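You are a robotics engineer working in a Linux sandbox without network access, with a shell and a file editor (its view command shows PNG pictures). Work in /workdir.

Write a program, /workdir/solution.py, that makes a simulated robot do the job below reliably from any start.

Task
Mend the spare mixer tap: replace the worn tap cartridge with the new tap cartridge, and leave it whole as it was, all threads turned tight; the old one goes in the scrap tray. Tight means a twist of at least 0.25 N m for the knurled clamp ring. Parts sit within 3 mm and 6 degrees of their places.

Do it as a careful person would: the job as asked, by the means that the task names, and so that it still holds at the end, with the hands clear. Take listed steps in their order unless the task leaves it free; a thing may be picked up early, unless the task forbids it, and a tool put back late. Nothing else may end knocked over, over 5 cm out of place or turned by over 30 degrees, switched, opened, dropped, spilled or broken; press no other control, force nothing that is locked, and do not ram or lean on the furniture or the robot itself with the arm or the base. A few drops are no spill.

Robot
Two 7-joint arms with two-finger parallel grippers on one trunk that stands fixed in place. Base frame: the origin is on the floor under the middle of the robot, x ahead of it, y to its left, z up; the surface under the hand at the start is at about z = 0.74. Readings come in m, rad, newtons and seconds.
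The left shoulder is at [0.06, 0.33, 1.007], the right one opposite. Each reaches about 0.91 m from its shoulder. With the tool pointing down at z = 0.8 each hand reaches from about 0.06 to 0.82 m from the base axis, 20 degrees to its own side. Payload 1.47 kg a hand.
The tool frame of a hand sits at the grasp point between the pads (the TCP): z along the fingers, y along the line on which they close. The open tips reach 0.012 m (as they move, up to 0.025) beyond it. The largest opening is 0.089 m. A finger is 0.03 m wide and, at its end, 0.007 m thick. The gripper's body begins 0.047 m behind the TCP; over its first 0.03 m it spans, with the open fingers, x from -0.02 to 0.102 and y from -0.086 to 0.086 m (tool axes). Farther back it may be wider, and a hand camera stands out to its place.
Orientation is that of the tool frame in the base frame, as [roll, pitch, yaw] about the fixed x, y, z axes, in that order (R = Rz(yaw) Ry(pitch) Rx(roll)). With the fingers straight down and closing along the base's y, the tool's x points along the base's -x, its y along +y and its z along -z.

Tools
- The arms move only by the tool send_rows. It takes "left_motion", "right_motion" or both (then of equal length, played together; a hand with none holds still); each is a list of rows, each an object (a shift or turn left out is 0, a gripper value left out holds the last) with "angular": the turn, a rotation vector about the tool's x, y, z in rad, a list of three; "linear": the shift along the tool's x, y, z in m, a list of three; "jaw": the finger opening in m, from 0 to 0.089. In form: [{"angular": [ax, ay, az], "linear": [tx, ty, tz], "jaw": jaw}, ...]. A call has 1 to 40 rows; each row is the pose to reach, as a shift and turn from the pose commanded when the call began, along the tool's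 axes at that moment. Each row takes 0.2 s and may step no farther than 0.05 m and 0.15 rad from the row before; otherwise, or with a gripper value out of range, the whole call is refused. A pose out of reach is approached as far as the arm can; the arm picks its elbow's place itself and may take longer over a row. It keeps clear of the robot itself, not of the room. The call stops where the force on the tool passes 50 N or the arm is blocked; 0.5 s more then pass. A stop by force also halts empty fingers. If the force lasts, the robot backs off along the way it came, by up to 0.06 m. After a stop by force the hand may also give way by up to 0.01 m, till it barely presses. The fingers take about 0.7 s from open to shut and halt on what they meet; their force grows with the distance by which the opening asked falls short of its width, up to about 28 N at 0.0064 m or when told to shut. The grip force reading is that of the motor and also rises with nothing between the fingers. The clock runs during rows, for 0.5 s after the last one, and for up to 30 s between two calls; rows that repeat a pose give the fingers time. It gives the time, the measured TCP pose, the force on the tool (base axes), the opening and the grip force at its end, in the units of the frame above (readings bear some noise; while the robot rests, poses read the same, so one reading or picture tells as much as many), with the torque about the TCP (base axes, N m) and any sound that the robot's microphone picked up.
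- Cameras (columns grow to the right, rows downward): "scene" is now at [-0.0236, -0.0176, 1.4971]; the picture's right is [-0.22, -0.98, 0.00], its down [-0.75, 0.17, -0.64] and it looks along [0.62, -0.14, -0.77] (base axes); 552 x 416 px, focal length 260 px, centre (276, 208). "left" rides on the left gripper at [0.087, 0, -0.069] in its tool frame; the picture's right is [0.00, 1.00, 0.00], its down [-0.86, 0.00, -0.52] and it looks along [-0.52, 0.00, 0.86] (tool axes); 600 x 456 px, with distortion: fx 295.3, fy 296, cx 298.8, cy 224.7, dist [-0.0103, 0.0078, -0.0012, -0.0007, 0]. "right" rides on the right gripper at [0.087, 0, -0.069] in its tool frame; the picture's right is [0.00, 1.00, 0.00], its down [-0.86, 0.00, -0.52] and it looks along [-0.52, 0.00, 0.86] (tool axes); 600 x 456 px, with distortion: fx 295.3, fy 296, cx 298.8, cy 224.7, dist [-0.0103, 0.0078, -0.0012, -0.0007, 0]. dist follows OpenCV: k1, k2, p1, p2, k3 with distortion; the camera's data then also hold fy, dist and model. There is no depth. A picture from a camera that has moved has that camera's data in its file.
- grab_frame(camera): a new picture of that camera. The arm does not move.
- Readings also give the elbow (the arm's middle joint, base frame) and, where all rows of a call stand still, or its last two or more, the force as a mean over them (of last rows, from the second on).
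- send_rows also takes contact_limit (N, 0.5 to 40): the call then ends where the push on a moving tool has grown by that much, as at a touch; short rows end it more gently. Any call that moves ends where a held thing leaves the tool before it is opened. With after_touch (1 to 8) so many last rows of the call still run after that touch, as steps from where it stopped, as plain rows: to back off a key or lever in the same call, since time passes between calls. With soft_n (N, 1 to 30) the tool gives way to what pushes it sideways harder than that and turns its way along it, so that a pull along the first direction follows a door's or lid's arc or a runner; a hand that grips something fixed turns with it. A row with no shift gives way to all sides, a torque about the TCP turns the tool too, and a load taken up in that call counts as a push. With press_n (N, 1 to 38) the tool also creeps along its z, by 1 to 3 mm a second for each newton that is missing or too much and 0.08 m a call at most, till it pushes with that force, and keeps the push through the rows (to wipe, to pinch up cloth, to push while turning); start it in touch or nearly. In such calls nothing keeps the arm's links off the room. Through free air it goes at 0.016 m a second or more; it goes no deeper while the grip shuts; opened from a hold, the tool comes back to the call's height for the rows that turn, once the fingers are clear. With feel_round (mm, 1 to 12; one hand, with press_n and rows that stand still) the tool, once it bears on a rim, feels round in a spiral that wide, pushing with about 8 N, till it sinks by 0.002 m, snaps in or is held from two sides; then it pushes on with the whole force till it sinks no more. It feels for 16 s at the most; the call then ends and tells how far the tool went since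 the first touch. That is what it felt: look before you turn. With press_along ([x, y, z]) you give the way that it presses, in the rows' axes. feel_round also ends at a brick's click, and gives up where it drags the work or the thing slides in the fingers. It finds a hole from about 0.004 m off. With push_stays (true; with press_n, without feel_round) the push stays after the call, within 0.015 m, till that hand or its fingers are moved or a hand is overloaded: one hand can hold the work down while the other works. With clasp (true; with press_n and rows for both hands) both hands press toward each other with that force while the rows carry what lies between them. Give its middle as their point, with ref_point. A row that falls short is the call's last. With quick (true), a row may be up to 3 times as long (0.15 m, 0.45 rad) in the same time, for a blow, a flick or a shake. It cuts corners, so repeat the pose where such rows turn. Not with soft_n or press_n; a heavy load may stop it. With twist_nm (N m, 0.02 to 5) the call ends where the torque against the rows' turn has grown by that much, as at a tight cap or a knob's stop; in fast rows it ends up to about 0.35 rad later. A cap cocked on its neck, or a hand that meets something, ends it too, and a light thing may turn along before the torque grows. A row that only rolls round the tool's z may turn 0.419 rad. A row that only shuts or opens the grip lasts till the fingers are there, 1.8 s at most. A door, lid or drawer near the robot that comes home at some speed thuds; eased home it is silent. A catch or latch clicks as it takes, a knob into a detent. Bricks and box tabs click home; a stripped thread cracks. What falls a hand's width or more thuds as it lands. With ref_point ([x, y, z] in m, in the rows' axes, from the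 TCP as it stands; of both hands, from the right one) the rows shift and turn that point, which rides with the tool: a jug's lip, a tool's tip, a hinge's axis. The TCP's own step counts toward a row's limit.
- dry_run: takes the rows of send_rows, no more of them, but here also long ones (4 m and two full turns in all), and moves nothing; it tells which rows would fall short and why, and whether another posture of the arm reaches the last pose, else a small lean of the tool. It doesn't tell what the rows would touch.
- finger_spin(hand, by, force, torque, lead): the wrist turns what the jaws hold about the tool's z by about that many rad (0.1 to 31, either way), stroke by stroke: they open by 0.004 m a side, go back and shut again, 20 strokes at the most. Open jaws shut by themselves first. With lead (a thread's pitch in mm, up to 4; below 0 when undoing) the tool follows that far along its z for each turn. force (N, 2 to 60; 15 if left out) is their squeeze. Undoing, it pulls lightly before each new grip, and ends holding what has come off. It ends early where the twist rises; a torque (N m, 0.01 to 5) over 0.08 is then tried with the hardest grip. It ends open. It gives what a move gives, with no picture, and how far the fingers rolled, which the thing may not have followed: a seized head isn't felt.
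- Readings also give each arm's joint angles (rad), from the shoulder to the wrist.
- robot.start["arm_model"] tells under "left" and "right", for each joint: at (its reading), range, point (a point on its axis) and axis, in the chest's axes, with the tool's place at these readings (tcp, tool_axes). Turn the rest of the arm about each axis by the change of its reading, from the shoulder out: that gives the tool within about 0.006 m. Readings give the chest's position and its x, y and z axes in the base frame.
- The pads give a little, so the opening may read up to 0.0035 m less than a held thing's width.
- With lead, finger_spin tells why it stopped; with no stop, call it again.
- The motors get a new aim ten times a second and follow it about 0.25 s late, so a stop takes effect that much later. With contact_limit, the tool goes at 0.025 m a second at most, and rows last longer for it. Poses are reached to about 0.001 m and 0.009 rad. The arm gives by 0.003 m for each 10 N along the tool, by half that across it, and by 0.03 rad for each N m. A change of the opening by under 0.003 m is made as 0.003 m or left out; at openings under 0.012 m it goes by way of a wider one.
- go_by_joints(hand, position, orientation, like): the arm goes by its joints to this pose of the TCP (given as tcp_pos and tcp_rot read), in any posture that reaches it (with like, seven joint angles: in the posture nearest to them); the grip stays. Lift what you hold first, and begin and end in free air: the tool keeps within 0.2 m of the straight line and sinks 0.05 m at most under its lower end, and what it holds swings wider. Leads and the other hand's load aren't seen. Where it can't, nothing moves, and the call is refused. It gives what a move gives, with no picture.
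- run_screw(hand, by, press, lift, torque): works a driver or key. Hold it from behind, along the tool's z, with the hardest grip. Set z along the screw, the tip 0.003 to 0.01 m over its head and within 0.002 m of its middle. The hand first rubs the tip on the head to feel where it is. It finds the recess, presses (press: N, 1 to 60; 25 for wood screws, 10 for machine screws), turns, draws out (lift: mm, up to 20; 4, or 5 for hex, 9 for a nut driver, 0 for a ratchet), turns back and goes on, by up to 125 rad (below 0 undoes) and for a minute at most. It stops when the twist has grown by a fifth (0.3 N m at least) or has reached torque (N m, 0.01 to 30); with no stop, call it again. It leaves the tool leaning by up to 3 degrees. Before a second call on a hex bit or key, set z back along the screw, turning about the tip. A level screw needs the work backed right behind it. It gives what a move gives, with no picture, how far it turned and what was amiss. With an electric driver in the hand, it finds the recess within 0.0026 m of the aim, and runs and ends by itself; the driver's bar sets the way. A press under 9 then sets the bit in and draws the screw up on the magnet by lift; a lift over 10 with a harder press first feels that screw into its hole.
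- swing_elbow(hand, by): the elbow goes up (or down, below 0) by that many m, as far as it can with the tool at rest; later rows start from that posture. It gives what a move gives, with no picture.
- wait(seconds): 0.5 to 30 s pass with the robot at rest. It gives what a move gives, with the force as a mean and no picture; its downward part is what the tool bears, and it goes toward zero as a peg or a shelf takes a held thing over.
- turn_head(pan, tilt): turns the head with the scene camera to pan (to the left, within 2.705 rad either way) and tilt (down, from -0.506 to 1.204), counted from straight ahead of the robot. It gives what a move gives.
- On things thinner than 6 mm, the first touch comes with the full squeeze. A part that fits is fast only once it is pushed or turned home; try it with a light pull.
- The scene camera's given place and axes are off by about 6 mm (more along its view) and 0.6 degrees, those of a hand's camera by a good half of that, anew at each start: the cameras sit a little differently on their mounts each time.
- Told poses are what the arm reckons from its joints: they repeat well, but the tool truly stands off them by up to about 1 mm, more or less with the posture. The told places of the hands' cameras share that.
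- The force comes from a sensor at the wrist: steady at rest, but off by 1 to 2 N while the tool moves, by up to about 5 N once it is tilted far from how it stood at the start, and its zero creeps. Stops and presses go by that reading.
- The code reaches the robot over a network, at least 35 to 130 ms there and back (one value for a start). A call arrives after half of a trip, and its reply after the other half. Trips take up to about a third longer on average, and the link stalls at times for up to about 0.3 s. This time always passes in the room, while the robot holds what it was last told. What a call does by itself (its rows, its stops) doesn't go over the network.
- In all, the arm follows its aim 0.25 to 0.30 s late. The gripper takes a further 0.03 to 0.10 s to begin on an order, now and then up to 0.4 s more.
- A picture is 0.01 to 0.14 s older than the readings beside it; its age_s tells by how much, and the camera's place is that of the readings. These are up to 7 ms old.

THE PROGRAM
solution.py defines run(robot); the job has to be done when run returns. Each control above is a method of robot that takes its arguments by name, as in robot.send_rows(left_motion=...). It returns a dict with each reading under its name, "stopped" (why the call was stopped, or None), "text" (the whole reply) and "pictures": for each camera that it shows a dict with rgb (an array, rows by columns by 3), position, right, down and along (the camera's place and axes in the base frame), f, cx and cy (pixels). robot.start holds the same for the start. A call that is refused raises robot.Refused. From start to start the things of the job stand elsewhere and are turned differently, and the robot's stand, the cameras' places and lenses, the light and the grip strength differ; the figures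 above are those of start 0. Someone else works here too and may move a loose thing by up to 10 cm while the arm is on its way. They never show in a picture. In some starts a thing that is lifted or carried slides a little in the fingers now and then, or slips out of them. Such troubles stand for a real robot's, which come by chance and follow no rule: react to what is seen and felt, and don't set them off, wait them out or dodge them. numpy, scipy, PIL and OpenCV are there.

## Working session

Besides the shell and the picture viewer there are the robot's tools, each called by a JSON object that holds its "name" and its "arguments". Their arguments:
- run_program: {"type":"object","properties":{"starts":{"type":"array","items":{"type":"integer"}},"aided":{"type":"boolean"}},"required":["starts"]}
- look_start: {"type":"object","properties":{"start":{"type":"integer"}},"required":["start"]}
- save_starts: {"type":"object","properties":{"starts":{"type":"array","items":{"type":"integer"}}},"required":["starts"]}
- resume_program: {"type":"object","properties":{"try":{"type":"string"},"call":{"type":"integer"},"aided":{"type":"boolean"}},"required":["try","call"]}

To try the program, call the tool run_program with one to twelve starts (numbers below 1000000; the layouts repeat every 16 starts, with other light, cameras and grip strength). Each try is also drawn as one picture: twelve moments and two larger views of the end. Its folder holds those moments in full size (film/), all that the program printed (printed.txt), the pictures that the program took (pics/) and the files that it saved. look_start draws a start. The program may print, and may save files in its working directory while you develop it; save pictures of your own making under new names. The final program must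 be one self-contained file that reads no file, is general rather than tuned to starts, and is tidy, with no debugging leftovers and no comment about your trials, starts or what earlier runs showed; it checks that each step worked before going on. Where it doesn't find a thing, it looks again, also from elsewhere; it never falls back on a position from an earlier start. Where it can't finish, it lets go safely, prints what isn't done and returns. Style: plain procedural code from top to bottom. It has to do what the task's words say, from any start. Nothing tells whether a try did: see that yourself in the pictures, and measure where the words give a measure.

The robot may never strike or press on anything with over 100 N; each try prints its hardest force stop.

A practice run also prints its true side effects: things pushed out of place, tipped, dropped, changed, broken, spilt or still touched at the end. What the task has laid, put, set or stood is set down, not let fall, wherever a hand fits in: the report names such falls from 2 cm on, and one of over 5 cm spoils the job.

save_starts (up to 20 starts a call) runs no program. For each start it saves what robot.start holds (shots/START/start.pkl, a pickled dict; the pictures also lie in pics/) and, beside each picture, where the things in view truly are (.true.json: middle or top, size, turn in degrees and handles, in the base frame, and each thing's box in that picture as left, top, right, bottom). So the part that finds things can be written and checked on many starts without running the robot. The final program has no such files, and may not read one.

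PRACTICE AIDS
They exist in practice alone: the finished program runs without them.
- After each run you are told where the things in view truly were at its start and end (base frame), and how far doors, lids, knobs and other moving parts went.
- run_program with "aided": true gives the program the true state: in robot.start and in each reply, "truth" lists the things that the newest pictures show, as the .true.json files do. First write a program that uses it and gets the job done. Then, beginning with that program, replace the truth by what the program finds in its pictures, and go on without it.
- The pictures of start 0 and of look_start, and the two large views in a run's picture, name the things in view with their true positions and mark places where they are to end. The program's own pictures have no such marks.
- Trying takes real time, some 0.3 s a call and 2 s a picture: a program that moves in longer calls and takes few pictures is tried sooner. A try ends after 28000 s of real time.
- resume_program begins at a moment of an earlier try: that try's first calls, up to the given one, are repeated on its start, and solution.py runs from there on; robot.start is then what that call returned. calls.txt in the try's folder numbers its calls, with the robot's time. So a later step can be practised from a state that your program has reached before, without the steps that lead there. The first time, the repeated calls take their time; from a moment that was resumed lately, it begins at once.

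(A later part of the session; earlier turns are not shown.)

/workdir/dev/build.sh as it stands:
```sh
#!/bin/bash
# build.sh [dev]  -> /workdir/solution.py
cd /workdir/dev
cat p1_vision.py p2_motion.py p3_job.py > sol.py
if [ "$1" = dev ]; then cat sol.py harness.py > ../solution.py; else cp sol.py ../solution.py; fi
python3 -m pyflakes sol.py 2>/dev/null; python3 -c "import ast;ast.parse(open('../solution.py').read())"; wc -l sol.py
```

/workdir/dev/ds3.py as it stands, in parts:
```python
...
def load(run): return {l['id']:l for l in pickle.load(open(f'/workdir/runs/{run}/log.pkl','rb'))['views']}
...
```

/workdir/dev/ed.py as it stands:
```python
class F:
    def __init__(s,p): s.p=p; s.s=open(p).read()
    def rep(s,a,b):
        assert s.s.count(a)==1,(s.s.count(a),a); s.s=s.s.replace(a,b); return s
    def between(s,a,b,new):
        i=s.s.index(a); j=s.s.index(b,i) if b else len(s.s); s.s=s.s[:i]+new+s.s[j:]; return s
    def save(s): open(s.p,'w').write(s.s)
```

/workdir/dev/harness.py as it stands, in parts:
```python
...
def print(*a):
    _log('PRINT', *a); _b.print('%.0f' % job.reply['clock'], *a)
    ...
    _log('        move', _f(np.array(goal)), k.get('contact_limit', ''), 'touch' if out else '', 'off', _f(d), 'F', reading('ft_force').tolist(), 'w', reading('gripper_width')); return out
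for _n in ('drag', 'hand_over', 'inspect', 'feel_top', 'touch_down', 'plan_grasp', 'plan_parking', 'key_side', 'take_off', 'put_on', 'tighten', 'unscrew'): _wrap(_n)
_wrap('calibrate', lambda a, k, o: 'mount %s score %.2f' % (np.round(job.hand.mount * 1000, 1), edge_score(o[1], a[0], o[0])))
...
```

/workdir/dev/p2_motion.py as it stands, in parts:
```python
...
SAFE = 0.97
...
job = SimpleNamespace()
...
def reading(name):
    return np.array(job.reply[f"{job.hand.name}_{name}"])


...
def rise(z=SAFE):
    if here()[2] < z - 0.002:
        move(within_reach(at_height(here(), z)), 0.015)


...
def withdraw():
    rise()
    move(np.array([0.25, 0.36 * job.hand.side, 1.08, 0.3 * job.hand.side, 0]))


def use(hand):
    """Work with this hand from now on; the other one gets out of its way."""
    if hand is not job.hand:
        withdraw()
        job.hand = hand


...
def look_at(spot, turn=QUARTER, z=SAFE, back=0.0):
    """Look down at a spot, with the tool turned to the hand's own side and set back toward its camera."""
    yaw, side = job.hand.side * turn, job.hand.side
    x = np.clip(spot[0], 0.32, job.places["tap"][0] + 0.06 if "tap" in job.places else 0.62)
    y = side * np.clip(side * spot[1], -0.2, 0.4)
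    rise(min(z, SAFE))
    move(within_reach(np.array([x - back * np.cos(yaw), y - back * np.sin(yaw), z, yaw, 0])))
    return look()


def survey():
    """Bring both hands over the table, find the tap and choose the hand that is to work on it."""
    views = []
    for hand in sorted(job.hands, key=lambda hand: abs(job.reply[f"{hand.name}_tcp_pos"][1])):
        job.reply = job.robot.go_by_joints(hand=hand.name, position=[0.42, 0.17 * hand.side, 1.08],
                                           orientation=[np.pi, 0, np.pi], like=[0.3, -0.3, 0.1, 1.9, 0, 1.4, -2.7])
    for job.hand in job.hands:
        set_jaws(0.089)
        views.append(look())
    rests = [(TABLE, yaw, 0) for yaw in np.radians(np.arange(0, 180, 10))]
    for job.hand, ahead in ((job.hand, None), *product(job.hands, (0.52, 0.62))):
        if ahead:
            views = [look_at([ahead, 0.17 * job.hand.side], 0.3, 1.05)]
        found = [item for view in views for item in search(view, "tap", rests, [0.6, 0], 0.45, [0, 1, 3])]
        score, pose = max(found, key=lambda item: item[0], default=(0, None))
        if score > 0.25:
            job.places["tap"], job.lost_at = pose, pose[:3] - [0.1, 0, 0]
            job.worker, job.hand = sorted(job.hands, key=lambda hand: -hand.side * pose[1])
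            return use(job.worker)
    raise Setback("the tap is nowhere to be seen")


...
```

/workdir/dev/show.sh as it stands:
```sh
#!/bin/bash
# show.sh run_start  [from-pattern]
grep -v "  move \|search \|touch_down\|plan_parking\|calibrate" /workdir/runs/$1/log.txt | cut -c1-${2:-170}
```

```bash
cd /workdir/dev; cat > edit6.py <<'E'
from ed import F
F('p2_motion.py').rep('''def use(hand):
    """Work with this hand from now on; the other one gets out of its way."""
    if hand is not job.hand:
        withdraw()
        job.hand = hand
''','''def straighten():
    """Bring the hand over the table with the elbow up; on straight moves it drifts until a joint is at its end."""
    rise(1.05)
    with suppress(job.robot.Refused):
        job.reply = job.robot.go_by_joints(hand=job.hand.name, position=[0.42, 0.17 * job.hand.side, 1.08],
                                           orientation=[np.pi, 0, np.pi], like=[0.3, -0.3, 0.1, 1.9, 0, 1.4, -2.7])


def use(hand):
    """Work with this hand from now on; the other one gets out of its way."""
    if hand is not job.hand:
        withdraw()
        job.hand = hand
        straighten()
''').rep('''    rise(min(z, SAFE))
''','''    rise(min(z, SAFE))
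    if abs(reading("joint angles")[2]) > 0.9:
        straighten()
''').rep('''    for hand in sorted(job.hands, key=lambda hand: abs(job.reply[f"{hand.name}_tcp_pos"][1])):
        job.reply = job.robot.go_by_joints(hand=hand.name, position=[0.42, 0.17 * hand.side, 1.08],
                                           orientation=[np.pi, 0, np.pi], like=[0.3, -0.3, 0.1, 1.9, 0, 1.4, -2.7])
''','''    for job.hand in sorted(job.hands, key=lambda hand: abs(job.reply[f"{hand.name}_tcp_pos"][1])):
        straighten()
''').save()
E
python3 edit6.py; sed -i "s/for _n in ('drag', /for _n in ('straighten', 'drag', /" harness.py; ./build.sh dev; python3 - <<'E'
import pickle,glob,numpy as np
for f in sorted(glob.glob('/workdir/shots/*/start.pkl'),key=lambda s:int(s.split('/')[-2])):
    s=pickle.load(open(f,'rb')); print(f.split('/')[-2],np.round(s['left_tcp_pos'],2),np.round(s['left_tcp_rot'],1),np.round(s['right_tcp_pos'],2),np.round(s['right_tcp_rot'],1))
E
./show.sh 027_start44 150 | grep -A14 PRINT | head -60
```

```text
1167 sol.py
0 [0.37 0.13 1.15] [-3.1  0.  -3.1] [ 0.4  -0.23  1.09] [-3.1  0.  -3.1]
1 [0.33 0.2  1.15] [-3.1  0.  -3.1] [ 0.38 -0.08  1.15] [ 3.1  0.  -3.1]
2 [0.33 0.21 1.17] [ 3.1  0.  -3.1] [ 0.38 -0.1   1.1 ] [-3.1 -0.   3.1]
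3 [0.36 0.16 1.09] [-3.1  0.   3.1] [ 0.38 -0.11  1.09] [3.1 0.  3.1]
4 [0.36 0.15 1.09] [3.1 0.  3.1] [ 0.41 -0.21  1.07] [3.1 0.  3.1]
5 [0.37 0.12 1.14] [3.1 0.  3.1] [ 0.37 -0.14  1.13] [-3.1 -0.   3.1]
6 [0.42 0.19 1.08] [-3.1  0.  -3.1] [ 0.36 -0.15  1.09] [-3.1  0.  -3.1]
7 [0.38 0.1  1.14] [-3.1  0.   3.1] [ 0.4  -0.23  1.09] [ 3.1  0.  -3.1]
8 [0.37 0.12 1.08] [ 3.1  0.  -3.1] [ 0.42 -0.19  1.09] [3.1 0.  3.1]
9 [0.35 0.18 1.16] [3.1 0.  3.1] [ 0.37 -0.13  1.11] [-3.1  0.  -3.1]
10 [0.37 0.12 1.14] [-3.1  0.   3.1] [ 0.4  -0.23  1.08] [ 3.1  0.  -3.1]
11 [0.37 0.14 1.14] [-3.1  0.   3.1] [ 0.37 -0.12  1.15] [-3.1  0.  -3.1]
12 [0.39 0.06 1.16] [3.1 0.  3.1] [ 0.39 -0.24  1.1 ] [ 3.1 -0.   3.1]
13 [0.37 0.12 1.18] [3.1 0.  3.1] [ 0.39 -0.24  1.12] [-3.1  0.  -3.1]
14 [0.38 0.1  1.1 ] [ 3.1  0.  -3.1] [ 0.39 -0.24  1.1 ] [-3.1  0.  -3.1]
15 [0.38 0.11 1.16] [-3.1  0.  -3.1] [ 0.4  -0.24  1.11] [-3.1 -0.   3.1]
533 #239 PRINT put on washer: it slipped out of the fingers
546 #246  feel_top washer -> -0.0045  
559 #255   inspect washer [421.4 -208.2 740.0 270 0] -> [421.7 -208.9 740.0 270 0]  (2.7s)
559 #255  locate washer -> None [421.7 -208.9 740.0 270 0]ERR [0.7 0.1 0.0 -5 0] (5.2s)
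568 #258  locate washer -> None [421.4 -208.2 740.0 270 0]ERR [0.4 0.8 0.0 -5 0] 
568 #258  plan_grasp washer [600.4 -79.3 855.0 270 0] False -> (right, (1.0472, 0, -0.0000, False), place)  
578 #262  recheck washer -> None v43 [420.7 -208.6 740.0 270 0]ERR [-0.3 0.4 0.0 -5 0] 
586 #267  lift washer [420.7 -208.2 740.0 270 0] -> None offset [-0.3  0.6 25.7] 
608 #279    press {'press_n': 12} [0.6015, -0.0788, 0.8852] [-3.2, -3.0, 11.9]
611 #280  feel_top washer 12 -> 0.0001  
611 #280 put_on washer -> None  (6.7s)
615 #283  locate clamp ring -> None [364.5 -90.5 740.0 270 0]ERR [0.5 1.5 0.0 -24 0] 
615 #283  plan_grasp clamp ring [600.4 -79.3 839.0 270 0] False -> (right, (0.0000, 0, -0.0000, False), place)  
625 #287  recheck clamp ring -> None v46 [364.5 -91.8 740.0 270 0]ERR [0.5 0.2 0.0 -24 0] 
634 #292  lift clamp ring [363.6 -91.8 740.0 270 0] -> None offset [ 0.7 -0.3 27.5] 
--
635 #293 PRINT put on clamp ring: it slipped out of the fingers
648 #300  feel_top clamp ring -> -0.0104  
660 #309   inspect clamp ring [348.3 -95.2 760.7 451 90] -> [371.7 -95.0 760.7 629 90]  (5.0s)
660 #309  locate clamp ring -> None [371.7 -95.0 760.7 629 90]ERR [12.7 1.0 25.7 -0 90] (6.0s)
671 #312  locate clamp ring -> None [371.1 -92.5 760.7 270 90]ERR [12.1 3.5 25.7 1 90] 
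671 #312  plan_grasp clamp ring [600.4 -79.3 839.0 270 0] False -> (left, (-1.5708, 0, 0.0000, False), hand over)  
687 #317  recheck clamp ring -> None v53 [371.1 -92.5 760.7 270 90]ERR [12.1 3.5 25.7 1 90] 
696 #321  lift clamp ring [371.1 -92.5 760.7 270 90] -> None offset [-5.6  0.7 13.5] 
733 #334  hand_over -> None  
765 #350   inspect clamp ring [499.7 11.8 740.0 270 0] -> [500.5 10.8 740.0 270 0]  (5.9s)
765 #350  locate clamp ring -> None [500.5 10.8 740.0 270 0]ERR [0.5 0.8 0.0 -112 0] (6.9s)
765 #350  plan_grasp clamp ring [600.4 -79.3 839.0 270 0] True -> (right, (0.0000, 0, -0.0000, False), place)  
785 #355  recheck clamp ring -> None v58 [500.1 10.3 740.0 270 0]ERR [0.1 0.3 0.0 -112 0] 
793 #360  lift clamp ring [499.5 10.3 740.0 270 0] -> None offset [-0.1 -0.  27.3] 
805 #369    >> fingers rolled: 18.762 | stopped: the twist at the wrist rose to the torque asked for
--
1028 #452 PRINT The tap is mended.
```

{"name": "run_program", "arguments": {"starts": [43,11,13,26,28,30,47,48,49,50,51,52], "aided": true}}

```text
start 43: the program ran to its end; ended at 1017 s after 422 calls; force stops 0; side effects: none; picture: runs/028_start43/film.png
truly, at the start (base frame, m): new tap cartridge middle [0.697, -0.133, 0.777], turned 28.0 degrees; tap handle middle [0.6, -0.01, 0.887], turned -90.0 degrees; tap cover middle [0.6, 0.02, 0.854], turned -90.0 degrees; tap scrap top [0.443, 0.081, 0.744], turned 113.0 degrees; sediment cartridge middle [0.565, 0.265, 0.78], turned -90.0 degrees; swivel spout middle [0.472, 0.41, 0.815], turned -90.0 degrees; valve knob middle [0.48, 0.265, 0.751], turned -90.0 degrees; carbon cartridge middle [0.52, 0.335, 0.78], turned -90.0 degrees; scrap tray middle [0.443, 0.081, 0.751], turned 113.0 degrees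; mineral cartridge middle [0.61, 0.335, 0.78], turned -90.0 degrees
truly, at the end (base frame, m): tap handle middle [0.6, -0.01, 0.887], turned -90.0 degrees; tap cover middle [0.6, 0.02, 0.854], turned -90.0 degrees; worn tap cartridge middle [0.442, 0.08, 0.781], turned -90.0 degrees; tap scrap top [0.443, 0.081, 0.744], turned 113.0 degrees; swivel spout middle [0.472, 0.41, 0.815], turned -90.0 degrees; carbon cartridge middle [0.52, 0.335, 0.78], turned -90.0 degrees; valve knob middle [0.48, 0.265, 0.751], turned -90.0 degrees; housing seal middle [0.495, 0.475, 0.758], turned -90.0 degrees; plate tier middle [0.49, -0.508, 0.761], turned -90.0 degrees; sediment cartridge middle [0.565, 0.265, 0.78], turned -90.0 degrees
906 put on cover: it does not go on
1012 The tap is mended.

start 11: the program ran to its end; ended at 1170 s after 465 calls; force stops 0; side effects: none; picture: runs/028_start11/film.png
truly, at the start (base frame, m): new tap cartridge middle [0.697, -0.133, 0.777], turned 28.0 degrees; tap handle middle [0.6, -0.01, 0.887], turned -90.0 degrees; tap cover middle [0.6, 0.02, 0.854], turned -90.0 degrees; tap scrap top [0.443, 0.081, 0.744], turned 113.0 degrees; scrap tray middle [0.443, 0.081, 0.751], turned 113.0 degrees; valve knob middle [0.48, 0.265, 0.751], turned -90.0 degrees; sediment cartridge middle [0.565, 0.265, 0.78], turned -90.0 degrees; carbon cartridge middle [0.52, 0.335, 0.78], turned -90.0 degrees; swivel spout middle [0.472, 0.41, 0.815], turned -90.0 degrees
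truly, at the end (base frame, m): tap handle middle [0.6, -0.01, 0.888], turned -91.0 degrees; tap cover middle [0.6, 0.02, 0.854], turned -89.0 degrees; worn tap cartridge middle [0.442, 0.081, 0.781], turned -90.0 degrees; tap scrap top [0.438, 0.082, 0.744], turned 111.0 degrees; swivel spout middle [0.472, 0.41, 0.815], turned -90.0 degrees; carbon cartridge middle [0.52, 0.335, 0.78], turned -90.0 degrees; valve knob middle [0.48, 0.265, 0.751], turned -90.0 degrees; housing seal middle [0.495, 0.475, 0.758], turned -90.0 degrees; plate tier middle [0.49, -0.508, 0.761], turned -90.0 degrees; sediment cartridge middle [0.565, 0.265, 0.78], turned -90.0 degrees
114 take off handle: it slipped out of the fingers
1164 The tap is mended.

start 13: the program ran to its end; ended at 872 s after 370 calls; force stops 0; side effects: none; picture: runs/028_start13/film.png
truly, at the start (base frame, m): new tap cartridge middle [0.636, -0.154, 0.777], turned 93.0 degrees; tap handle middle [0.6, -0.06, 0.887], turned -90.0 degrees; tap cover middle [0.6, -0.03, 0.854], turned -90.0 degrees; tap scrap top [0.479, -0.041, 0.744], turned -14.0 degrees; scrap tray middle [0.479, -0.041, 0.751], turned -14.0 degrees; valve knob middle [0.48, 0.215, 0.751], turned -90.0 degrees
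truly, at the end (base frame, m): new tap cartridge middle [0.599, -0.03, 0.856], turned -90.0 degrees; tap handle middle [0.601, -0.06, 0.888], turned -90.0 degrees; tap cover middle [0.6, -0.03, 0.854], turned -90.0 degrees; worn tap cartridge middle [0.477, -0.039, 0.781], turned -90.0 degrees; tap scrap top [0.479, -0.041, 0.744], turned -14.0 degrees; swivel spout middle [0.472, 0.36, 0.815], turned -90.0 degrees; housing seal middle [0.495, 0.425, 0.758], turned -90.0 degrees; carbon cartridge middle [0.52, 0.285, 0.78], turned -90.0 degrees; valve knob middle [0.48, 0.215, 0.751], turned -90.0 degrees; housing seal middle [0.495, 0.51, 0.758], turned -90.0 degrees; seal board middle [0.495, 0.51, 0.752], turned -90.0 degrees
866 The tap is mended.

start 26: the program ran to its end; ended at 837 s after 354 calls; force stops 0; side effects: none; picture: runs/028_start26/film.png
truly, at the start (base frame, m): new tap cartridge middle [0.595, 0.105, 0.777], turned 148.0 degrees; tap handle middle [0.6, -0.11, 0.887], turned -90.0 degrees; tap cover middle [0.6, -0.08, 0.854], turned -90.0 degrees; tap scrap top [0.495, -0.255, 0.744], turned -90.0 degrees; valve knob middle [0.48, 0.165, 0.751], turned -90.0 degrees; sediment cartridge middle [0.565, 0.165, 0.78], turned -90.0 degrees; swivel spout middle [0.472, 0.31, 0.815], turned -90.0 degrees; carbon cartridge middle [0.52, 0.235, 0.78], turned -90.0 degrees; scrap tray middle [0.495, -0.255, 0.751], turned -90.0 degrees; mineral cartridge middle [0.61, 0.235, 0.78], turned -90.0 degrees
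truly, at the end (base frame, m): new tap cartridge middle [0.599, -0.08, 0.856], turned -90.0 degrees; tap handle middle [0.6, -0.11, 0.888], turned -91.0 degrees; tap cover middle [0.6, -0.08, 0.854], turned -90.0 degrees; worn tap cartridge middle [0.493, -0.254, 0.781], turned -90.0 degrees; tap scrap top [0.495, -0.255, 0.744], turned -90.0 degrees; swivel spout middle [0.472, 0.31, 0.815], turned -90.0 degrees; housing seal middle [0.495, 0.375, 0.758], turned -90.0 degrees; housing seal middle [0.495, 0.46, 0.758], turned -90.0 degrees; carbon cartridge middle [0.52, 0.235, 0.78], turned -90.0 degrees; seal board middle [0.495, 0.46, 0.752], turned -90.0 degrees; scrap tray middle [0.495, -0.255, 0.751], turned -90.0 degrees; housing seal middle [0.495, 0.545, 0.758], turned -90.0 degrees; valve knob middle [0.48, 0.165, 0.751], turned -90.0 degrees
832 The tap is mended.

start 28: the program ran to its end; ended at 913 s after 386 calls; force stops 1, the hardest at 50 N; side effects: none; picture: runs/028_start28/film.png
truly, at the start (base frame, m): new tap cartridge middle [0.442, 0.051, 0.777], turned -90.0 degrees; tap handle middle [0.6, -0.11, 0.887], turned -90.0 degrees; tap cover middle [0.6, -0.08, 0.854], turned -90.0 degrees; tap scrap top [0.495, -0.255, 0.744], turned -90.0 degrees; scrap tray middle [0.495, -0.255, 0.751], turned -90.0 degrees; valve knob middle [0.48, 0.165, 0.751], turned -90.0 degrees; sediment cartridge middle [0.565, 0.165, 0.78], turned -90.0 degrees; swivel spout middle [0.472, 0.31, 0.815], turned -90.0 degrees; carbon cartridge middle [0.52, 0.235, 0.78], turned -90.0 degrees
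truly, at the end (base frame, m): new tap cartridge middle [0.598, -0.08, 0.856], turned -89.0 degrees; tap handle middle [0.6, -0.11, 0.887], turned -89.0 degrees; tap cover middle [0.6, -0.08, 0.854], turned -90.0 degrees; worn tap cartridge middle [0.494, -0.254, 0.781], turned -90.0 degrees; tap scrap top [0.495, -0.255, 0.744], turned -90.0 degrees; swivel spout middle [0.472, 0.31, 0.815], turned -90.0 degrees; housing seal middle [0.495, 0.375, 0.758], turned -90.0 degrees; housing seal middle [0.495, 0.46, 0.758], turned -90.0 degrees; carbon cartridge middle [0.52, 0.235, 0.78], turned -90.0 degrees; seal board middle [0.495, 0.46, 0.752], turned -90.0 degrees; scrap tray middle [0.495, -0.255, 0.751], turned -90.0 degrees; housing seal middle [0.495, 0.545, 0.758], turned -90.0 degrees; valve knob middle [0.48, 0.165, 0.751], turned -90.0 degrees
575 put on clamp ring: it is no longer where it was
840 put on cover: the arm ran into something
908 The tap is mended.

start 30: the program ran to its end; ended at 856 s after 361 calls; force stops 0; side effects: none; picture: runs/028_start30/film.png
truly, at the start (base frame, m): new tap cartridge middle [0.594, 0.1, 0.777], turned 45.0 degrees; tap handle middle [0.6, -0.11, 0.887], turned -90.0 degrees; tap cover middle [0.6, -0.08, 0.854], turned -90.0 degrees; tap scrap top [0.495, -0.255, 0.744], turned -90.0 degrees; swivel spout middle [0.472, 0.31, 0.815], turned -90.0 degrees; scrap tray middle [0.495, -0.255, 0.751], turned -90.0 degrees; valve knob middle [0.48, 0.165, 0.751], turned -90.0 degrees; carbon cartridge middle [0.52, 0.235, 0.78], turned -90.0 degrees; sediment cartridge middle [0.565, 0.165, 0.78], turned -90.0 degrees
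truly, at the end (base frame, m): new tap cartridge middle [0.599, -0.079, 0.856], turned -90.0 degrees; tap handle middle [0.6, -0.11, 0.888], turned -91.0 degrees; tap cover middle [0.6, -0.08, 0.854], turned -91.0 degrees; worn tap cartridge middle [0.493, -0.256, 0.781], turned -91.0 degrees; tap scrap top [0.495, -0.255, 0.744], turned -90.0 degrees; swivel spout middle [0.472, 0.31, 0.815], turned -90.0 degrees; housing seal middle [0.495, 0.375, 0.758], turned -90.0 degrees; housing seal middle [0.495, 0.46, 0.758], turned -90.0 degrees; carbon cartridge middle [0.52, 0.235, 0.78], turned -90.0 degrees; seal board middle [0.495, 0.46, 0.752], turned -90.0 degrees; scrap tray middle [0.495, -0.255, 0.751], turned -90.0 degrees; housing seal middle [0.495, 0.545, 0.758], turned -90.0 degrees; valve knob middle [0.48, 0.165, 0.751], turned -90.0 degrees
850 The tap is mended.

start 47: the program ran to its end; ended at 1204 s after 512 calls; force stops 0; side effects: none; picture: runs/028_start47/film.png
truly, at the start (base frame, m): new tap cartridge middle [0.605, 0.104, 0.777], turned 54.0 degrees; tap handle middle [0.65, -0.06, 0.887], turned -90.0 degrees; tap cover middle [0.65, -0.03, 0.854], turned -90.0 degrees; tap scrap top [0.545, -0.205, 0.744], turned -90.0 degrees; valve knob middle [0.53, 0.215, 0.751], turned -90.0 degrees; swivel spout middle [0.522, 0.36, 0.815], turned -90.0 degrees; carbon cartridge middle [0.57, 0.285, 0.78], turned -90.0 degrees; sediment cartridge middle [0.615, 0.215, 0.78], turned -90.0 degrees; scrap tray middle [0.545, -0.205, 0.751], turned -90.0 degrees
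truly, at the end (base frame, m): new tap cartridge middle [0.649, -0.029, 0.856], turned -91.0 degrees; slip washer middle [0.651, -0.03, 0.857], turned -60.0 degrees; tap handle middle [0.65, -0.06, 0.888], turned -91.0 degrees; knurled clamp ring middle [0.65, -0.03, 0.851], turned -88.0 degrees; tap cover middle [0.65, -0.03, 0.854], turned -90.0 degrees; worn tap cartridge middle [0.544, -0.207, 0.781], turned -90.0 degrees; tap scrap top [0.545, -0.205, 0.744], turned -90.0 degrees; swivel spout middle [0.522, 0.36, 0.815], turned -90.0 degrees; housing seal middle [0.545, 0.425, 0.758], turned -90.0 degrees; carbon cartridge middle [0.57, 0.285, 0.78], turned -90.0 degrees
491 put on new cartridge: it slipped out of the fingers
735 put on washer: it slipped out of the fingers
794 put on washer: it slipped out of the fingers
1061 put on cover: it is no longer where it was
1134 put on cover: it stands -3.2 mm off its height
1199 The tap is mended.

start 48: the program ran to its end; ended at 844 s after 358 calls; force stops 0; side effects: none; picture: runs/028_start48/film.png
truly, at the start (base frame, m): new tap cartridge middle [0.48, 0.002, 0.777], turned 27.0 degrees; tap handle middle [0.65, -0.06, 0.887], turned -90.0 degrees; tap cover middle [0.65, -0.03, 0.854], turned -90.0 degrees; tap scrap top [0.545, -0.205, 0.744], turned -90.0 degrees; scrap tray middle [0.545, -0.205, 0.751], turned -90.0 degrees; valve knob middle [0.53, 0.215, 0.751], turned -90.0 degrees; swivel spout middle [0.522, 0.36, 0.815], turned -90.0 degrees; sediment cartridge middle [0.615, 0.215, 0.78], turned -90.0 degrees; carbon cartridge middle [0.57, 0.285, 0.78], turned -90.0 degrees
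truly, at the end (base frame, m): new tap cartridge middle [0.648, -0.03, 0.856], turned -89.0 degrees; tap handle middle [0.65, -0.06, 0.888], turned -90.0 degrees; tap cover middle [0.65, -0.03, 0.854], turned -90.0 degrees; worn tap cartridge middle [0.544, -0.204, 0.781], turned -90.0 degrees; tap scrap top [0.545, -0.205, 0.744], turned -90.0 degrees; swivel spout middle [0.522, 0.36, 0.815], turned -90.0 degrees; housing seal middle [0.545, 0.425, 0.758], turned -90.0 degrees; carbon cartridge middle [0.57, 0.285, 0.78], turned -90.0 degrees
838 The tap is mended.

start 49: the program ran to its end; ended at 947 s after 397 calls; force stops 0; side effects: none; picture: runs/028_start49/film.png
truly, at the start (base frame, m): new tap cartridge middle [0.582, 0.121, 0.777], turned -150.0 degrees; tap handle middle [0.7, 0.09, 0.887], turned -90.0 degrees; tap cover middle [0.7, 0.12, 0.854], turned -90.0 degrees; tap scrap top [0.574, 0.224, 0.744], turned 78.0 degrees
truly, at the end (base frame, m): tap handle middle [0.7, 0.09, 0.888], turned -90.0 degrees; tap cover middle [0.7, 0.12, 0.854], turned -93.0 degrees; worn tap cartridge middle [0.572, 0.224, 0.781], turned -90.0 degrees; tap scrap top [0.574, 0.224, 0.744], turned 78.0 degrees
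729 put on stop ring: it slipped out of the fingers
818 put on cover: it is no longer where it was
941 The tap is mended.

start 50: the program ran to its end; ended at 434 s after 200 calls; force stops 0; side effects: none; picture: runs/028_start50/film.png
truly, at the start (base frame, m): new tap cartridge middle [0.467, 0.174, 0.777], turned 94.0 degrees; tap handle middle [0.65, 0.09, 0.887], turned -90.0 degrees; tap cover middle [0.65, 0.12, 0.854], turned -90.0 degrees; tap scrap top [0.555, 0.075, 0.744], turned 8.0 degrees; scrap tray middle [0.555, 0.075, 0.751], turned 8.0 degrees; valve knob middle [0.53, 0.365, 0.751], turned -90.0 degrees
truly, at the end (base frame, m): new tap cartridge middle [0.467, 0.174, 0.777], turned 94.0 degrees; heat stop ring middle [0.65, 0.12, 0.866], turned -90.0 degrees; tap handle middle [0.53, 0.21, 0.753], turned -90.0 degrees; tap cover middle [0.65, 0.12, 0.854], turned -90.0 degrees; worn tap cartridge middle [0.648, 0.12, 0.856], turned -90.0 degrees; tap scrap top [0.555, 0.075, 0.744], turned 8.0 degrees; swivel spout middle [0.522, 0.51, 0.815], turned -90.0 degrees; valve knob middle [0.53, 0.365, 0.751], turned -90.0 degrees; plate tier middle [0.54, -0.408, 0.761], turned -90.0 degrees; carbon cartridge middle [0.57, 0.435, 0.78], turned -90.0 degrees
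326 measure axis: the views of the tap do not agree
346 measure axis: the views of the tap do not agree
366 measure axis: the views of the tap do not agree
385 measure axis: the views of the tap do not agree
405 measure axis: the views of the tap do not agree
424 measure axis: the views of the tap do not agree
424 The tap is not mended: 'measure axis' and the steps after it are not done.

start 51: the program ran to its end; ended at 854 s after 356 calls; force stops 0; side effects: none; picture: runs/028_start51/film.png
truly, at the start (base frame, m): new tap cartridge middle [0.371, 0.125, 0.777], turned 147.0 degrees; tap handle middle [0.6, 0.04, 0.887], turned -90.0 degrees; tap cover middle [0.6, 0.07, 0.854], turned -90.0 degrees; tap scrap top [0.495, -0.105, 0.744], turned -90.0 degrees; valve knob middle [0.48, 0.315, 0.751], turned -90.0 degrees; scrap tray middle [0.495, -0.105, 0.751], turned -90.0 degrees; sediment cartridge middle [0.565, 0.315, 0.78], turned -90.0 degrees; carbon cartridge middle [0.52, 0.385, 0.78], turned -90.0 degrees; swivel spout middle [0.472, 0.46, 0.815], turned -90.0 degrees
truly, at the end (base frame, m): tap handle middle [0.599, 0.039, 0.888], turned -90.0 degrees; tap cover middle [0.6, 0.07, 0.854], turned -90.0 degrees; worn tap cartridge middle [0.494, -0.102, 0.781], turned -90.0 degrees; tap scrap top [0.495, -0.105, 0.744], turned -90.0 degrees; swivel spout middle [0.472, 0.46, 0.815], turned -90.0 degrees; valve knob middle [0.48, 0.315, 0.751], turned -90.0 degrees; carbon cartridge middle [0.52, 0.385, 0.78], turned -90.0 degrees; plate tier middle [0.49, -0.458, 0.761], turned -90.0 degrees; housing seal middle [0.495, 0.525, 0.758], turned -90.0 degrees; sediment cartridge middle [0.565, 0.315, 0.78],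 turned -90.0 degrees
849 The tap is mended.

start 52: the program ran to its end; ended at 827 s after 351 calls; force stops 0; side effects: none; picture: runs/028_start52/film.png
truly, at the start (base frame, m): new tap cartridge middle [0.372, 0.021, 0.777], turned -44.0 degrees; tap handle middle [0.6, -0.11, 0.887], turned -90.0 degrees; tap cover middle [0.6, -0.08, 0.854], turned -90.0 degrees; tap scrap top [0.496, -0.042, 0.744], turned -54.0 degrees; valve knob middle [0.48, 0.165, 0.751], turned -90.0 degrees; sediment cartridge middle [0.565, 0.165, 0.78], turned -90.0 degrees; carbon cartridge middle [0.52, 0.235, 0.78], turned -90.0 degrees; swivel spout middle [0.472, 0.31, 0.815], turned -90.0 degrees; scrap tray middle [0.496, -0.042, 0.751], turned -54.0 degrees; mineral cartridge middle [0.61, 0.235, 0.78], turned -90.0 degrees
truly, at the end (base frame, m): new tap cartridge middle [0.599, -0.08, 0.856], turned -91.0 degrees; tap handle middle [0.599, -0.11, 0.888], turned -91.0 degrees; tap cover middle [0.6, -0.08, 0.854], turned -90.0 degrees; worn tap cartridge middle [0.495, -0.043, 0.781], turned -90.0 degrees; tap scrap top [0.496, -0.042, 0.744], turned -54.0 degrees; swivel spout middle [0.472, 0.31, 0.815], turned -90.0 degrees; housing seal middle [0.495, 0.375, 0.758], turned -90.0 degrees; housing seal middle [0.495, 0.46, 0.758], turned -90.0 degrees; carbon cartridge middle [0.52, 0.235, 0.78], turned -90.0 degrees; seal board middle [0.495, 0.46, 0.752], turned -90.0 degrees; housing seal middle [0.495, 0.545, 0.758], turned -90.0 degrees; valve knob middle [0.48, 0.165, 0.751], turned -90.0 degrees
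822 The tap is mended.
```

```bash
cd /workdir/dev; grep -v "  move " /workdir/runs/028_start50/log.txt | cut -c1-190 | grep -v "search \(handle\|new\|tray\)" | head -40
```

```text
1 #1 straighten -> None  
3 #2 straighten -> None  
5 #6       search tap v1 [(0.4, '[643.3 116.5 740.0 90 0]')] [0.09]
5 #6       search tap v2 [(0.34, '[645.3 121.5 740.0 90 0]')] [0.0]
18 #8 straighten -> None  
38 #16 calibrate shape ((0.3500, 0.9700, 0.0370), (4.7124, 0.9700, 0.0370), (1.5708, 0.9700, 0.0370)) -> ([647.4 118.9 740.0 91 0], (v3, v4, v5)) mount [-19.5  23.    0.9  67.9  66.3   0. ] 
50 #24  inspect tray [559.6 75.1 740.0 280 0] -> [554.6 77.6 740.0 281 0]  (2.7s)
50 #24 locate tray -> None [554.6 77.6 740.0 281 0]ERR [-0.4 2.6 0.0 -87 0] (4.6s)
70 #33  inspect new cartridge [469.0 171.1 740.0 328 0] -> None  (5.3s)
231 #95  inspect new cartridge [452.8 133.4 752.6 525 90] -> None  (3.7s)
242 #101   key_side (v36, v37, v38) [463.1 176.8 740.0 363 0] -> [462.7 176.0 740.0 7 0]  
242 #101  inspect new cartridge [447.7 200.5 752.6 395 90] -> [462.7 176.0 740.0 7 0]  (4.2s)
242 #101 locate new cartridge -> None [462.7 176.0 740.0 7 0]ERR [-2.7 2.1 0.0 3 0] (40.8s)
258 #106   touch_down [647.4 118.9 926.0 91 0] -> -0.0001  
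259 #107  feel_top handle -> 0.0000  
267 #111  lift handle [647.4 118.9 874.0 271 0] 15 -> None offset [ 0.5  2.3 30.1] 
267 #111  plan_parking handle [649.7 119.6 904.1 91 0] [649.7 118.9 874.0 271 0] -> [530.0 238.9 740.0 271 0]  
280 #115  touch_down [530.0 239.6 770.1 91 0] 0.0600 -> -0.0012  
297 #126   inspect handle [534.5 237.1 764.5 272 180] -> [526.9 243.3 764.5 271 180]  (11.1s)
297 #126  locate handle -> None [526.9 243.3 764.5 271 180]ERR [-3.1 3.3 24.5 1 0] (13.2s)
297 #126 take_off handle -> None  (13.7s)
326 #138 PRINT measure axis: the views of the tap do not agree
346 #150 PRINT measure axis: the views of the tap do not agree
366 #162 PRINT measure axis: the views of the tap do not agree
385 #174 PRINT measure axis: the views of the tap do not agree
405 #186 PRINT measure axis: the views of the tap do not agree
424 #198 PRINT measure axis: the views of the tap do not agree
424 #198 PRINT The tap is not mended: 'measure axis' and the steps after it are not done.
```

```bash
cd /workdir/dev; for s in "43 880 940" "28 822 856" "47 1108 1150"; do set -- $s; echo == $1; grep -v search /workdir/runs/028_start$1/log.txt | awk -v a=$2 -v b=$3 '($1>=a && $1<=b)' | cut -c1-200; done
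```

```text
== 43
880 #351         move [530.4 170.2 825.9 450 0] 6  off [0.3 -0.1 -0.3 0 -0] F [0.3, 1.0, 0.1] w 0.0621
880 #352  recheck cover -> None v55 [530.5 170.8 740.0 270 0]ERR [-0.5 -0.2 0.0 0 0] 
881 #353         move [530.5 170.8 810.9 450 0] 6  off [-0.0 0.4 0.2 -0 -0] F [0.5, 0.8, -0.1] w 0.0621
884 #354         move [530.5 170.8 775.9 450 0] 4  off [-0.0 -0.6 -0.3 -0 -0] F [0.4, 0.9, 0.1] w 0.0621
889 #357         move [530.4 170.2 810.7 90 -0] 10  off [0.3 0.3 0.2 0 0] F [0.2, 1.0, -0.6] w 0.0484
889 #357  lift cover [530.5 171.3 740.0 270 0] -> None offset [-1.  -0.1 35.7] 
891 #358         move [530.7 170.5 943.7 90 -0]   off [-0.4 0.9 -0.3 0 0] F [0.4, 1.1, -0.9] w 0.0484
893 #359         move [599.7 19.4 943.7 90 -0]   off [0.3 -0.2 -0.6 0 -0] F [0.2, 1.0, -0.3] w 0.0484
894 #360         move [599.7 19.4 943.1 90 -0]   off [0.0 -0.0 0.1 0 -0] F [0.3, 1.0, -0.4] w 0.0484
897 #361         move [599.7 19.4 884.2 90 -0] 4  off [0.1 0.6 0.3 -0 -0] F [0.3, 0.6, 0.3] w 0.0484
898 #362         move [599.7 19.4 862.2 90 -0] 3 touch off [0.1 -0.1 22.3 -0 -0] F [0.2, 1.0, 0.3] w 0.0484
898 #362  touch_down [599.7 19.4 872.2 90 -0] -> 0.0123  
898 #363    >> the left tool went since the first touch: [-0.0012, -0.0003, 0.0004] | stopped in row 5 (left hand): it sank and bears again, or is held from two sides; the commanded pose is now the me
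898 #363    press {'press_n': 10, 'feel_round': 3} [0.5989, 0.019, 0.8845] [0.4, 1.2, 1.9]
906 #363 PRINT put on cover: it does not go on
906 #363 plan_parking cover [530.4 170.2 775.7 90 -0] [530.6 171.3 740.0 270 0] -> [530.0 170.5 740.0 270 0]  
908 #364         move [598.9 19.0 943.7 90 -0]   off [-0.3 -0.9 -0.6 0 0] F [0.4, 1.4, -0.9] w 0.0484
910 #365         move [529.8 169.4 943.7 90 -0]   off [-0.5 0.5 -0.5 0 -0] F [0.6, 1.1, -0.7] w 0.0484
917 #367         move [529.8 169.4 787.7 90 -0] 4  off [-0.7 0.1 0.6 0 0] F [0.7, 1.5, 0.5] w 0.0484
918 #368         move [529.8 169.4 715.7 90 -0] 3 touch off [-0.9 -0.1 72.6 0 0] F [0.3, 1.1, 0.2] w 0.0484
918 #368 touch_down [529.8 169.4 775.7 90 -0] 0.0600 -> 0.0126  
922 #370         move [528.9 169.3 818.3 90 0] 6  off [0.2 0.4 0.1 0 0] F [0.2, 1.0, -0.2] w 0.0629
924 #371         move [529.1 169.7 970.0 90 0]   off [0.6 -0.7 0.2 0 0] F [0.2, 1.0, -0.3] w 0.0629
925 #372         move [530.0 170.5 970.0 90 0]   off [-0.4 0.0 -0.3 -0 -0] F [0.2, 1.0, -0.3] w 0.0629
925 #373  locate cover -> None [529.2 169.3 740.0 270 0]ERR [0.2 -0.7 0.0 0 0] 
925 #373  plan_grasp cover [599.9 20.5 835.0 270 0] False -> (left, (3.1416, 0, -0.0000, False), place)  
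928 #374         move [529.2 169.3 970.0 450 0]   off [-0.4 0.2 0.1 -0 0] F [0.1, 0.9, -0.3] w 0.0629
935 #376         move [529.2 169.3 825.9 450 0] 6  off [0.2 -0.0 0.2 -0 -0] F [0.3, 0.7, 0.0] w 0.0629
935 #377  recheck cover -> None v58 [529.2 170.1 740.0 270 0]ERR [0.2 0.1 0.0 0 0] 
937 #378         move [529.2 170.1 810.9 450 0] 6  off [-0.3 0.0 -0.3 -0 0] F [0.5, 0.8, -0.2] w 0.0629
939 #379         move [529.2 170.1 775.9 450 0] 4  off [0.3 0.0 -0.3 -0 0] F [0.3, 0.8, -0.1] w 0.0629
== 28
822 #336         move [599.8 -79.5 943.4 -89 0]   off [-0.3 0.6 -0.1 -0 0] F [-0.8, 0.7, -0.5] w 0.0484
825 #337         move [599.8 -79.5 884.2 -89 0] 4  off [0.3 -0.4 0.3 0 0] F [-0.9, 1.1, -0.5] w 0.0484
827 #338         move [599.8 -79.5 862.2 -89 0] 3 touch off [0.2 0.3 9.9 0 0] F [-0.9, 0.8, 0.9] w 0.0484
827 #338  touch_down [599.8 -79.5 872.2 -89 0] -> -0.0001  
830 #340         move [599.9 -80.3 960.0 -89 0]   off [-0.1 0.4 0.1 0 0] F [-1.0, 0.6, -0.4] w 0.0629
831 #341         move [599.8 -79.8 960.0 -89 0]   off [0.1 -0.1 0.2 0 0] F [-0.9, 0.9, 0.1] w 0.0295
834 #343         move [599.8 -79.8 910.7 -89 0] 4  off [-0.1 -0.0 -0.9 0 -0] F [-0.9, 0.7, -0.4] w 0.0295
836 #344         move [599.8 -79.8 888.7 -89 0] 3 touch off [0.5 0.4 11.2 0 -0] F [-0.8, 0.2, 0.5] w 0.0295
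836 #344   touch_down [599.8 -79.8 898.7 -89 0] -> 0.0012  
836 #345    >> heard: snap | stopped in row 10 (right hand): the force on the tool passed its limit at 50 N (the readings are from after the stop); the commanded pose is now the measured one
836 #345    press {'press_n': 28} [0.6029, -0.0784, 0.8993] [0.4, 0.8, 0.4]
840 #345 PRINT put on cover: the arm ran into something
842 #346         move [602.9 -78.4 970.0 -90 -0]   off [-0.7 -0.3 -0.2 0 0] F [-0.6, 0.2, -0.5] w 0.03
842 #347         move [599.8 -79.8 960.0 -89 0]   off [0.1 -0.0 -0.4 -0 0] F [-0.9, 0.6, -0.1] w 0.03
846 #349         move [599.8 -79.8 910.7 -89 0] 4  off [0.2 -0.2 -0.7 -0 -0] F [-0.5, 0.7, 0.3] w 0.03
848 #350         move [599.8 -79.8 888.7 -89 0] 3 touch off [0.1 0.1 10.2 -0 0] F [-1.3, 0.5, 0.7] w 0.03
848 #350   touch_down [599.8 -79.8 898.7 -89 0] -> 0.0002  
850 #351         move [599.9 -79.7 945.0 -90 0]   off [0.4 0.1 -0.1 0 0] F [-1.2, 0.9, -0.4] w 0.03
850 #351  feel_top cover -> 0.0000  
851 #352         move [600.3 -79.6 960.0 -90 0]   off [-0.3 -0.1 -0.3 0 0] F [-1.1, 0.7, -0.5] w 0.03
852 #353         move [599.8 -79.8 960.0 -89 0]   off [0.1 0.1 0.3 -0 0] F [-0.9, 0.6, -0.7] w 0.03
855 #355         move [599.8 -79.8 910.7 -89 0] 4  off [0.3 -0.1 0.0 -0 -0] F [-0.9, 0.5, -0.3] w 0.03
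== 47
1108 #458         move [563.4 119.7 810.2 -60 0] 10  off [-0.6 0.4 0.5 0 -0] F [-0.4, -0.3, -0.5] w 0.0488
1108 #458  lift cover [563.1 120.2 740.0 270 0] -> None offset [ 0.4  0.  35.2] 
1110 #459         move [562.8 120.1 943.2 -60 -0]   off [0.2 -1.0 -0.3 -0 0] F [-0.1, -0.2, -0.5] w 0.0488
1112 #460         move [650.8 -31.6 943.2 -60 0]   off [0.2 0.7 -0.7 0 0] F [-0.3, 0.1, -0.4] w 0.0488
1113 #461         move [650.8 -31.6 942.5 -60 0]   off [0.5 -0.8 -0.3 0 -0] F [-0.1, -0.2, -0.5] w 0.0488
1116 #462         move [650.8 -31.6 883.7 -60 0] 4  off [-0.4 0.6 -0.4 0 -0] F [-0.1, -0.3, -0.2] w 0.0488
1118 #463         move [650.8 -31.6 861.7 -60 0] 3 touch off [0.0 0.4 9.7 0 -0] F [-0.2, -0.2, 0.4] w 0.0488
1118 #463  touch_down [650.8 -31.6 871.7 -60 0] -> -0.0003  
1121 #465         move [650.7 -31.4 960.0 -60 1]   off [-0.6 0.4 0.7 -0 -0] F [-0.3, -0.4, 0.3] w 0.0629
1123 #466         move [650.6 -31.0 960.0 -90 0]   off [-0.3 -0.0 -0.1 -0 0] F [-0.4, -0.1, -0.3] w 0.03
1126 #468         move [650.6 -31.0 910.7 -90 0] 4  off [0.3 -0.4 -0.3 -0 0] F [-0.3, -0.5, -0.1] w 0.03
1128 #469         move [650.6 -31.0 888.7 -90 0] 3 touch off [0.3 -0.0 10.9 -0 -0] F [-0.2, -0.3, 0.3] w 0.03
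1128 #469   touch_down [650.6 -31.0 898.7 -90 0] -> 0.0009  
1128 #470    >> heard: snap
1128 #470    press {'press_n': 36} [0.6532, -0.0304, 0.8953] [-7.0, -4.9, 29.9]
1132 #471    >> stopped in row 1 (right hand): the held thing left the tool; the commanded pose is now the measured one
1134 #472         move [653.2 -30.4 945.0 -90 0]   off [0.0 0.2 -0.4 0 0] F [-0.4, -0.4, -0.1] w 0.0304
1134 #472  feel_top cover 36 -> -0.0032  
1134 #472 PRINT put on cover: it stands -3.2 mm off its height
1135 #473         move [653.2 -30.2 970.0 -90 0]   off [0.1 -0.1 -0.2 0 0] F [-0.2, -0.1, -0.2] w 0.0304
1136 #474         move [650.6 -31.0 960.0 -90 0]   off [-0.2 -0.6 0.6 -0 0] F [-0.2, -0.4, -0.1] w 0.0304
1140 #476         move [650.6 -31.0 910.7 -90 0] 4  off [0.6 0.1 -0.2 0 0] F [-0.3, -0.5, 0.0] w 0.0304
1142 #477         move [650.6 -31.0 888.7 -90 0] 3 touch off [0.6 0.3 9.7 0 -0] F [-0.4, -0.4, 1.0] w 0.0304
1142 #477   touch_down [650.6 -31.0 898.7 -90 0] -> -0.0003  
1143 #478         move [651.2 -30.7 945.0 -90 -0]   off [-0.8 -0.3 -0.4 0 0] F [-0.2, -0.3, -0.4] w 0.0304
1143 #478  feel_top cover -> -0.0001  
1144 #479         move [650.4 -31.0 960.0 -90 -0]   off [0.4 0.1 0.1 0 -0] F [-0.1, -0.5, -0.3] w 0.0304
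1145 #480         move [650.6 -31.0 960.0 -90 0]   off [0.2 -0.4 0.4 -0 0] F [-0.2, -0.2, -0.2] w 0.0304
1149 #482         move [650.6 -31.0 910.7 -90 0] 4  off [-0.3 0.1 0.3 0 0] F [-0.1, -0.6, 0.2] w 0.0304
```

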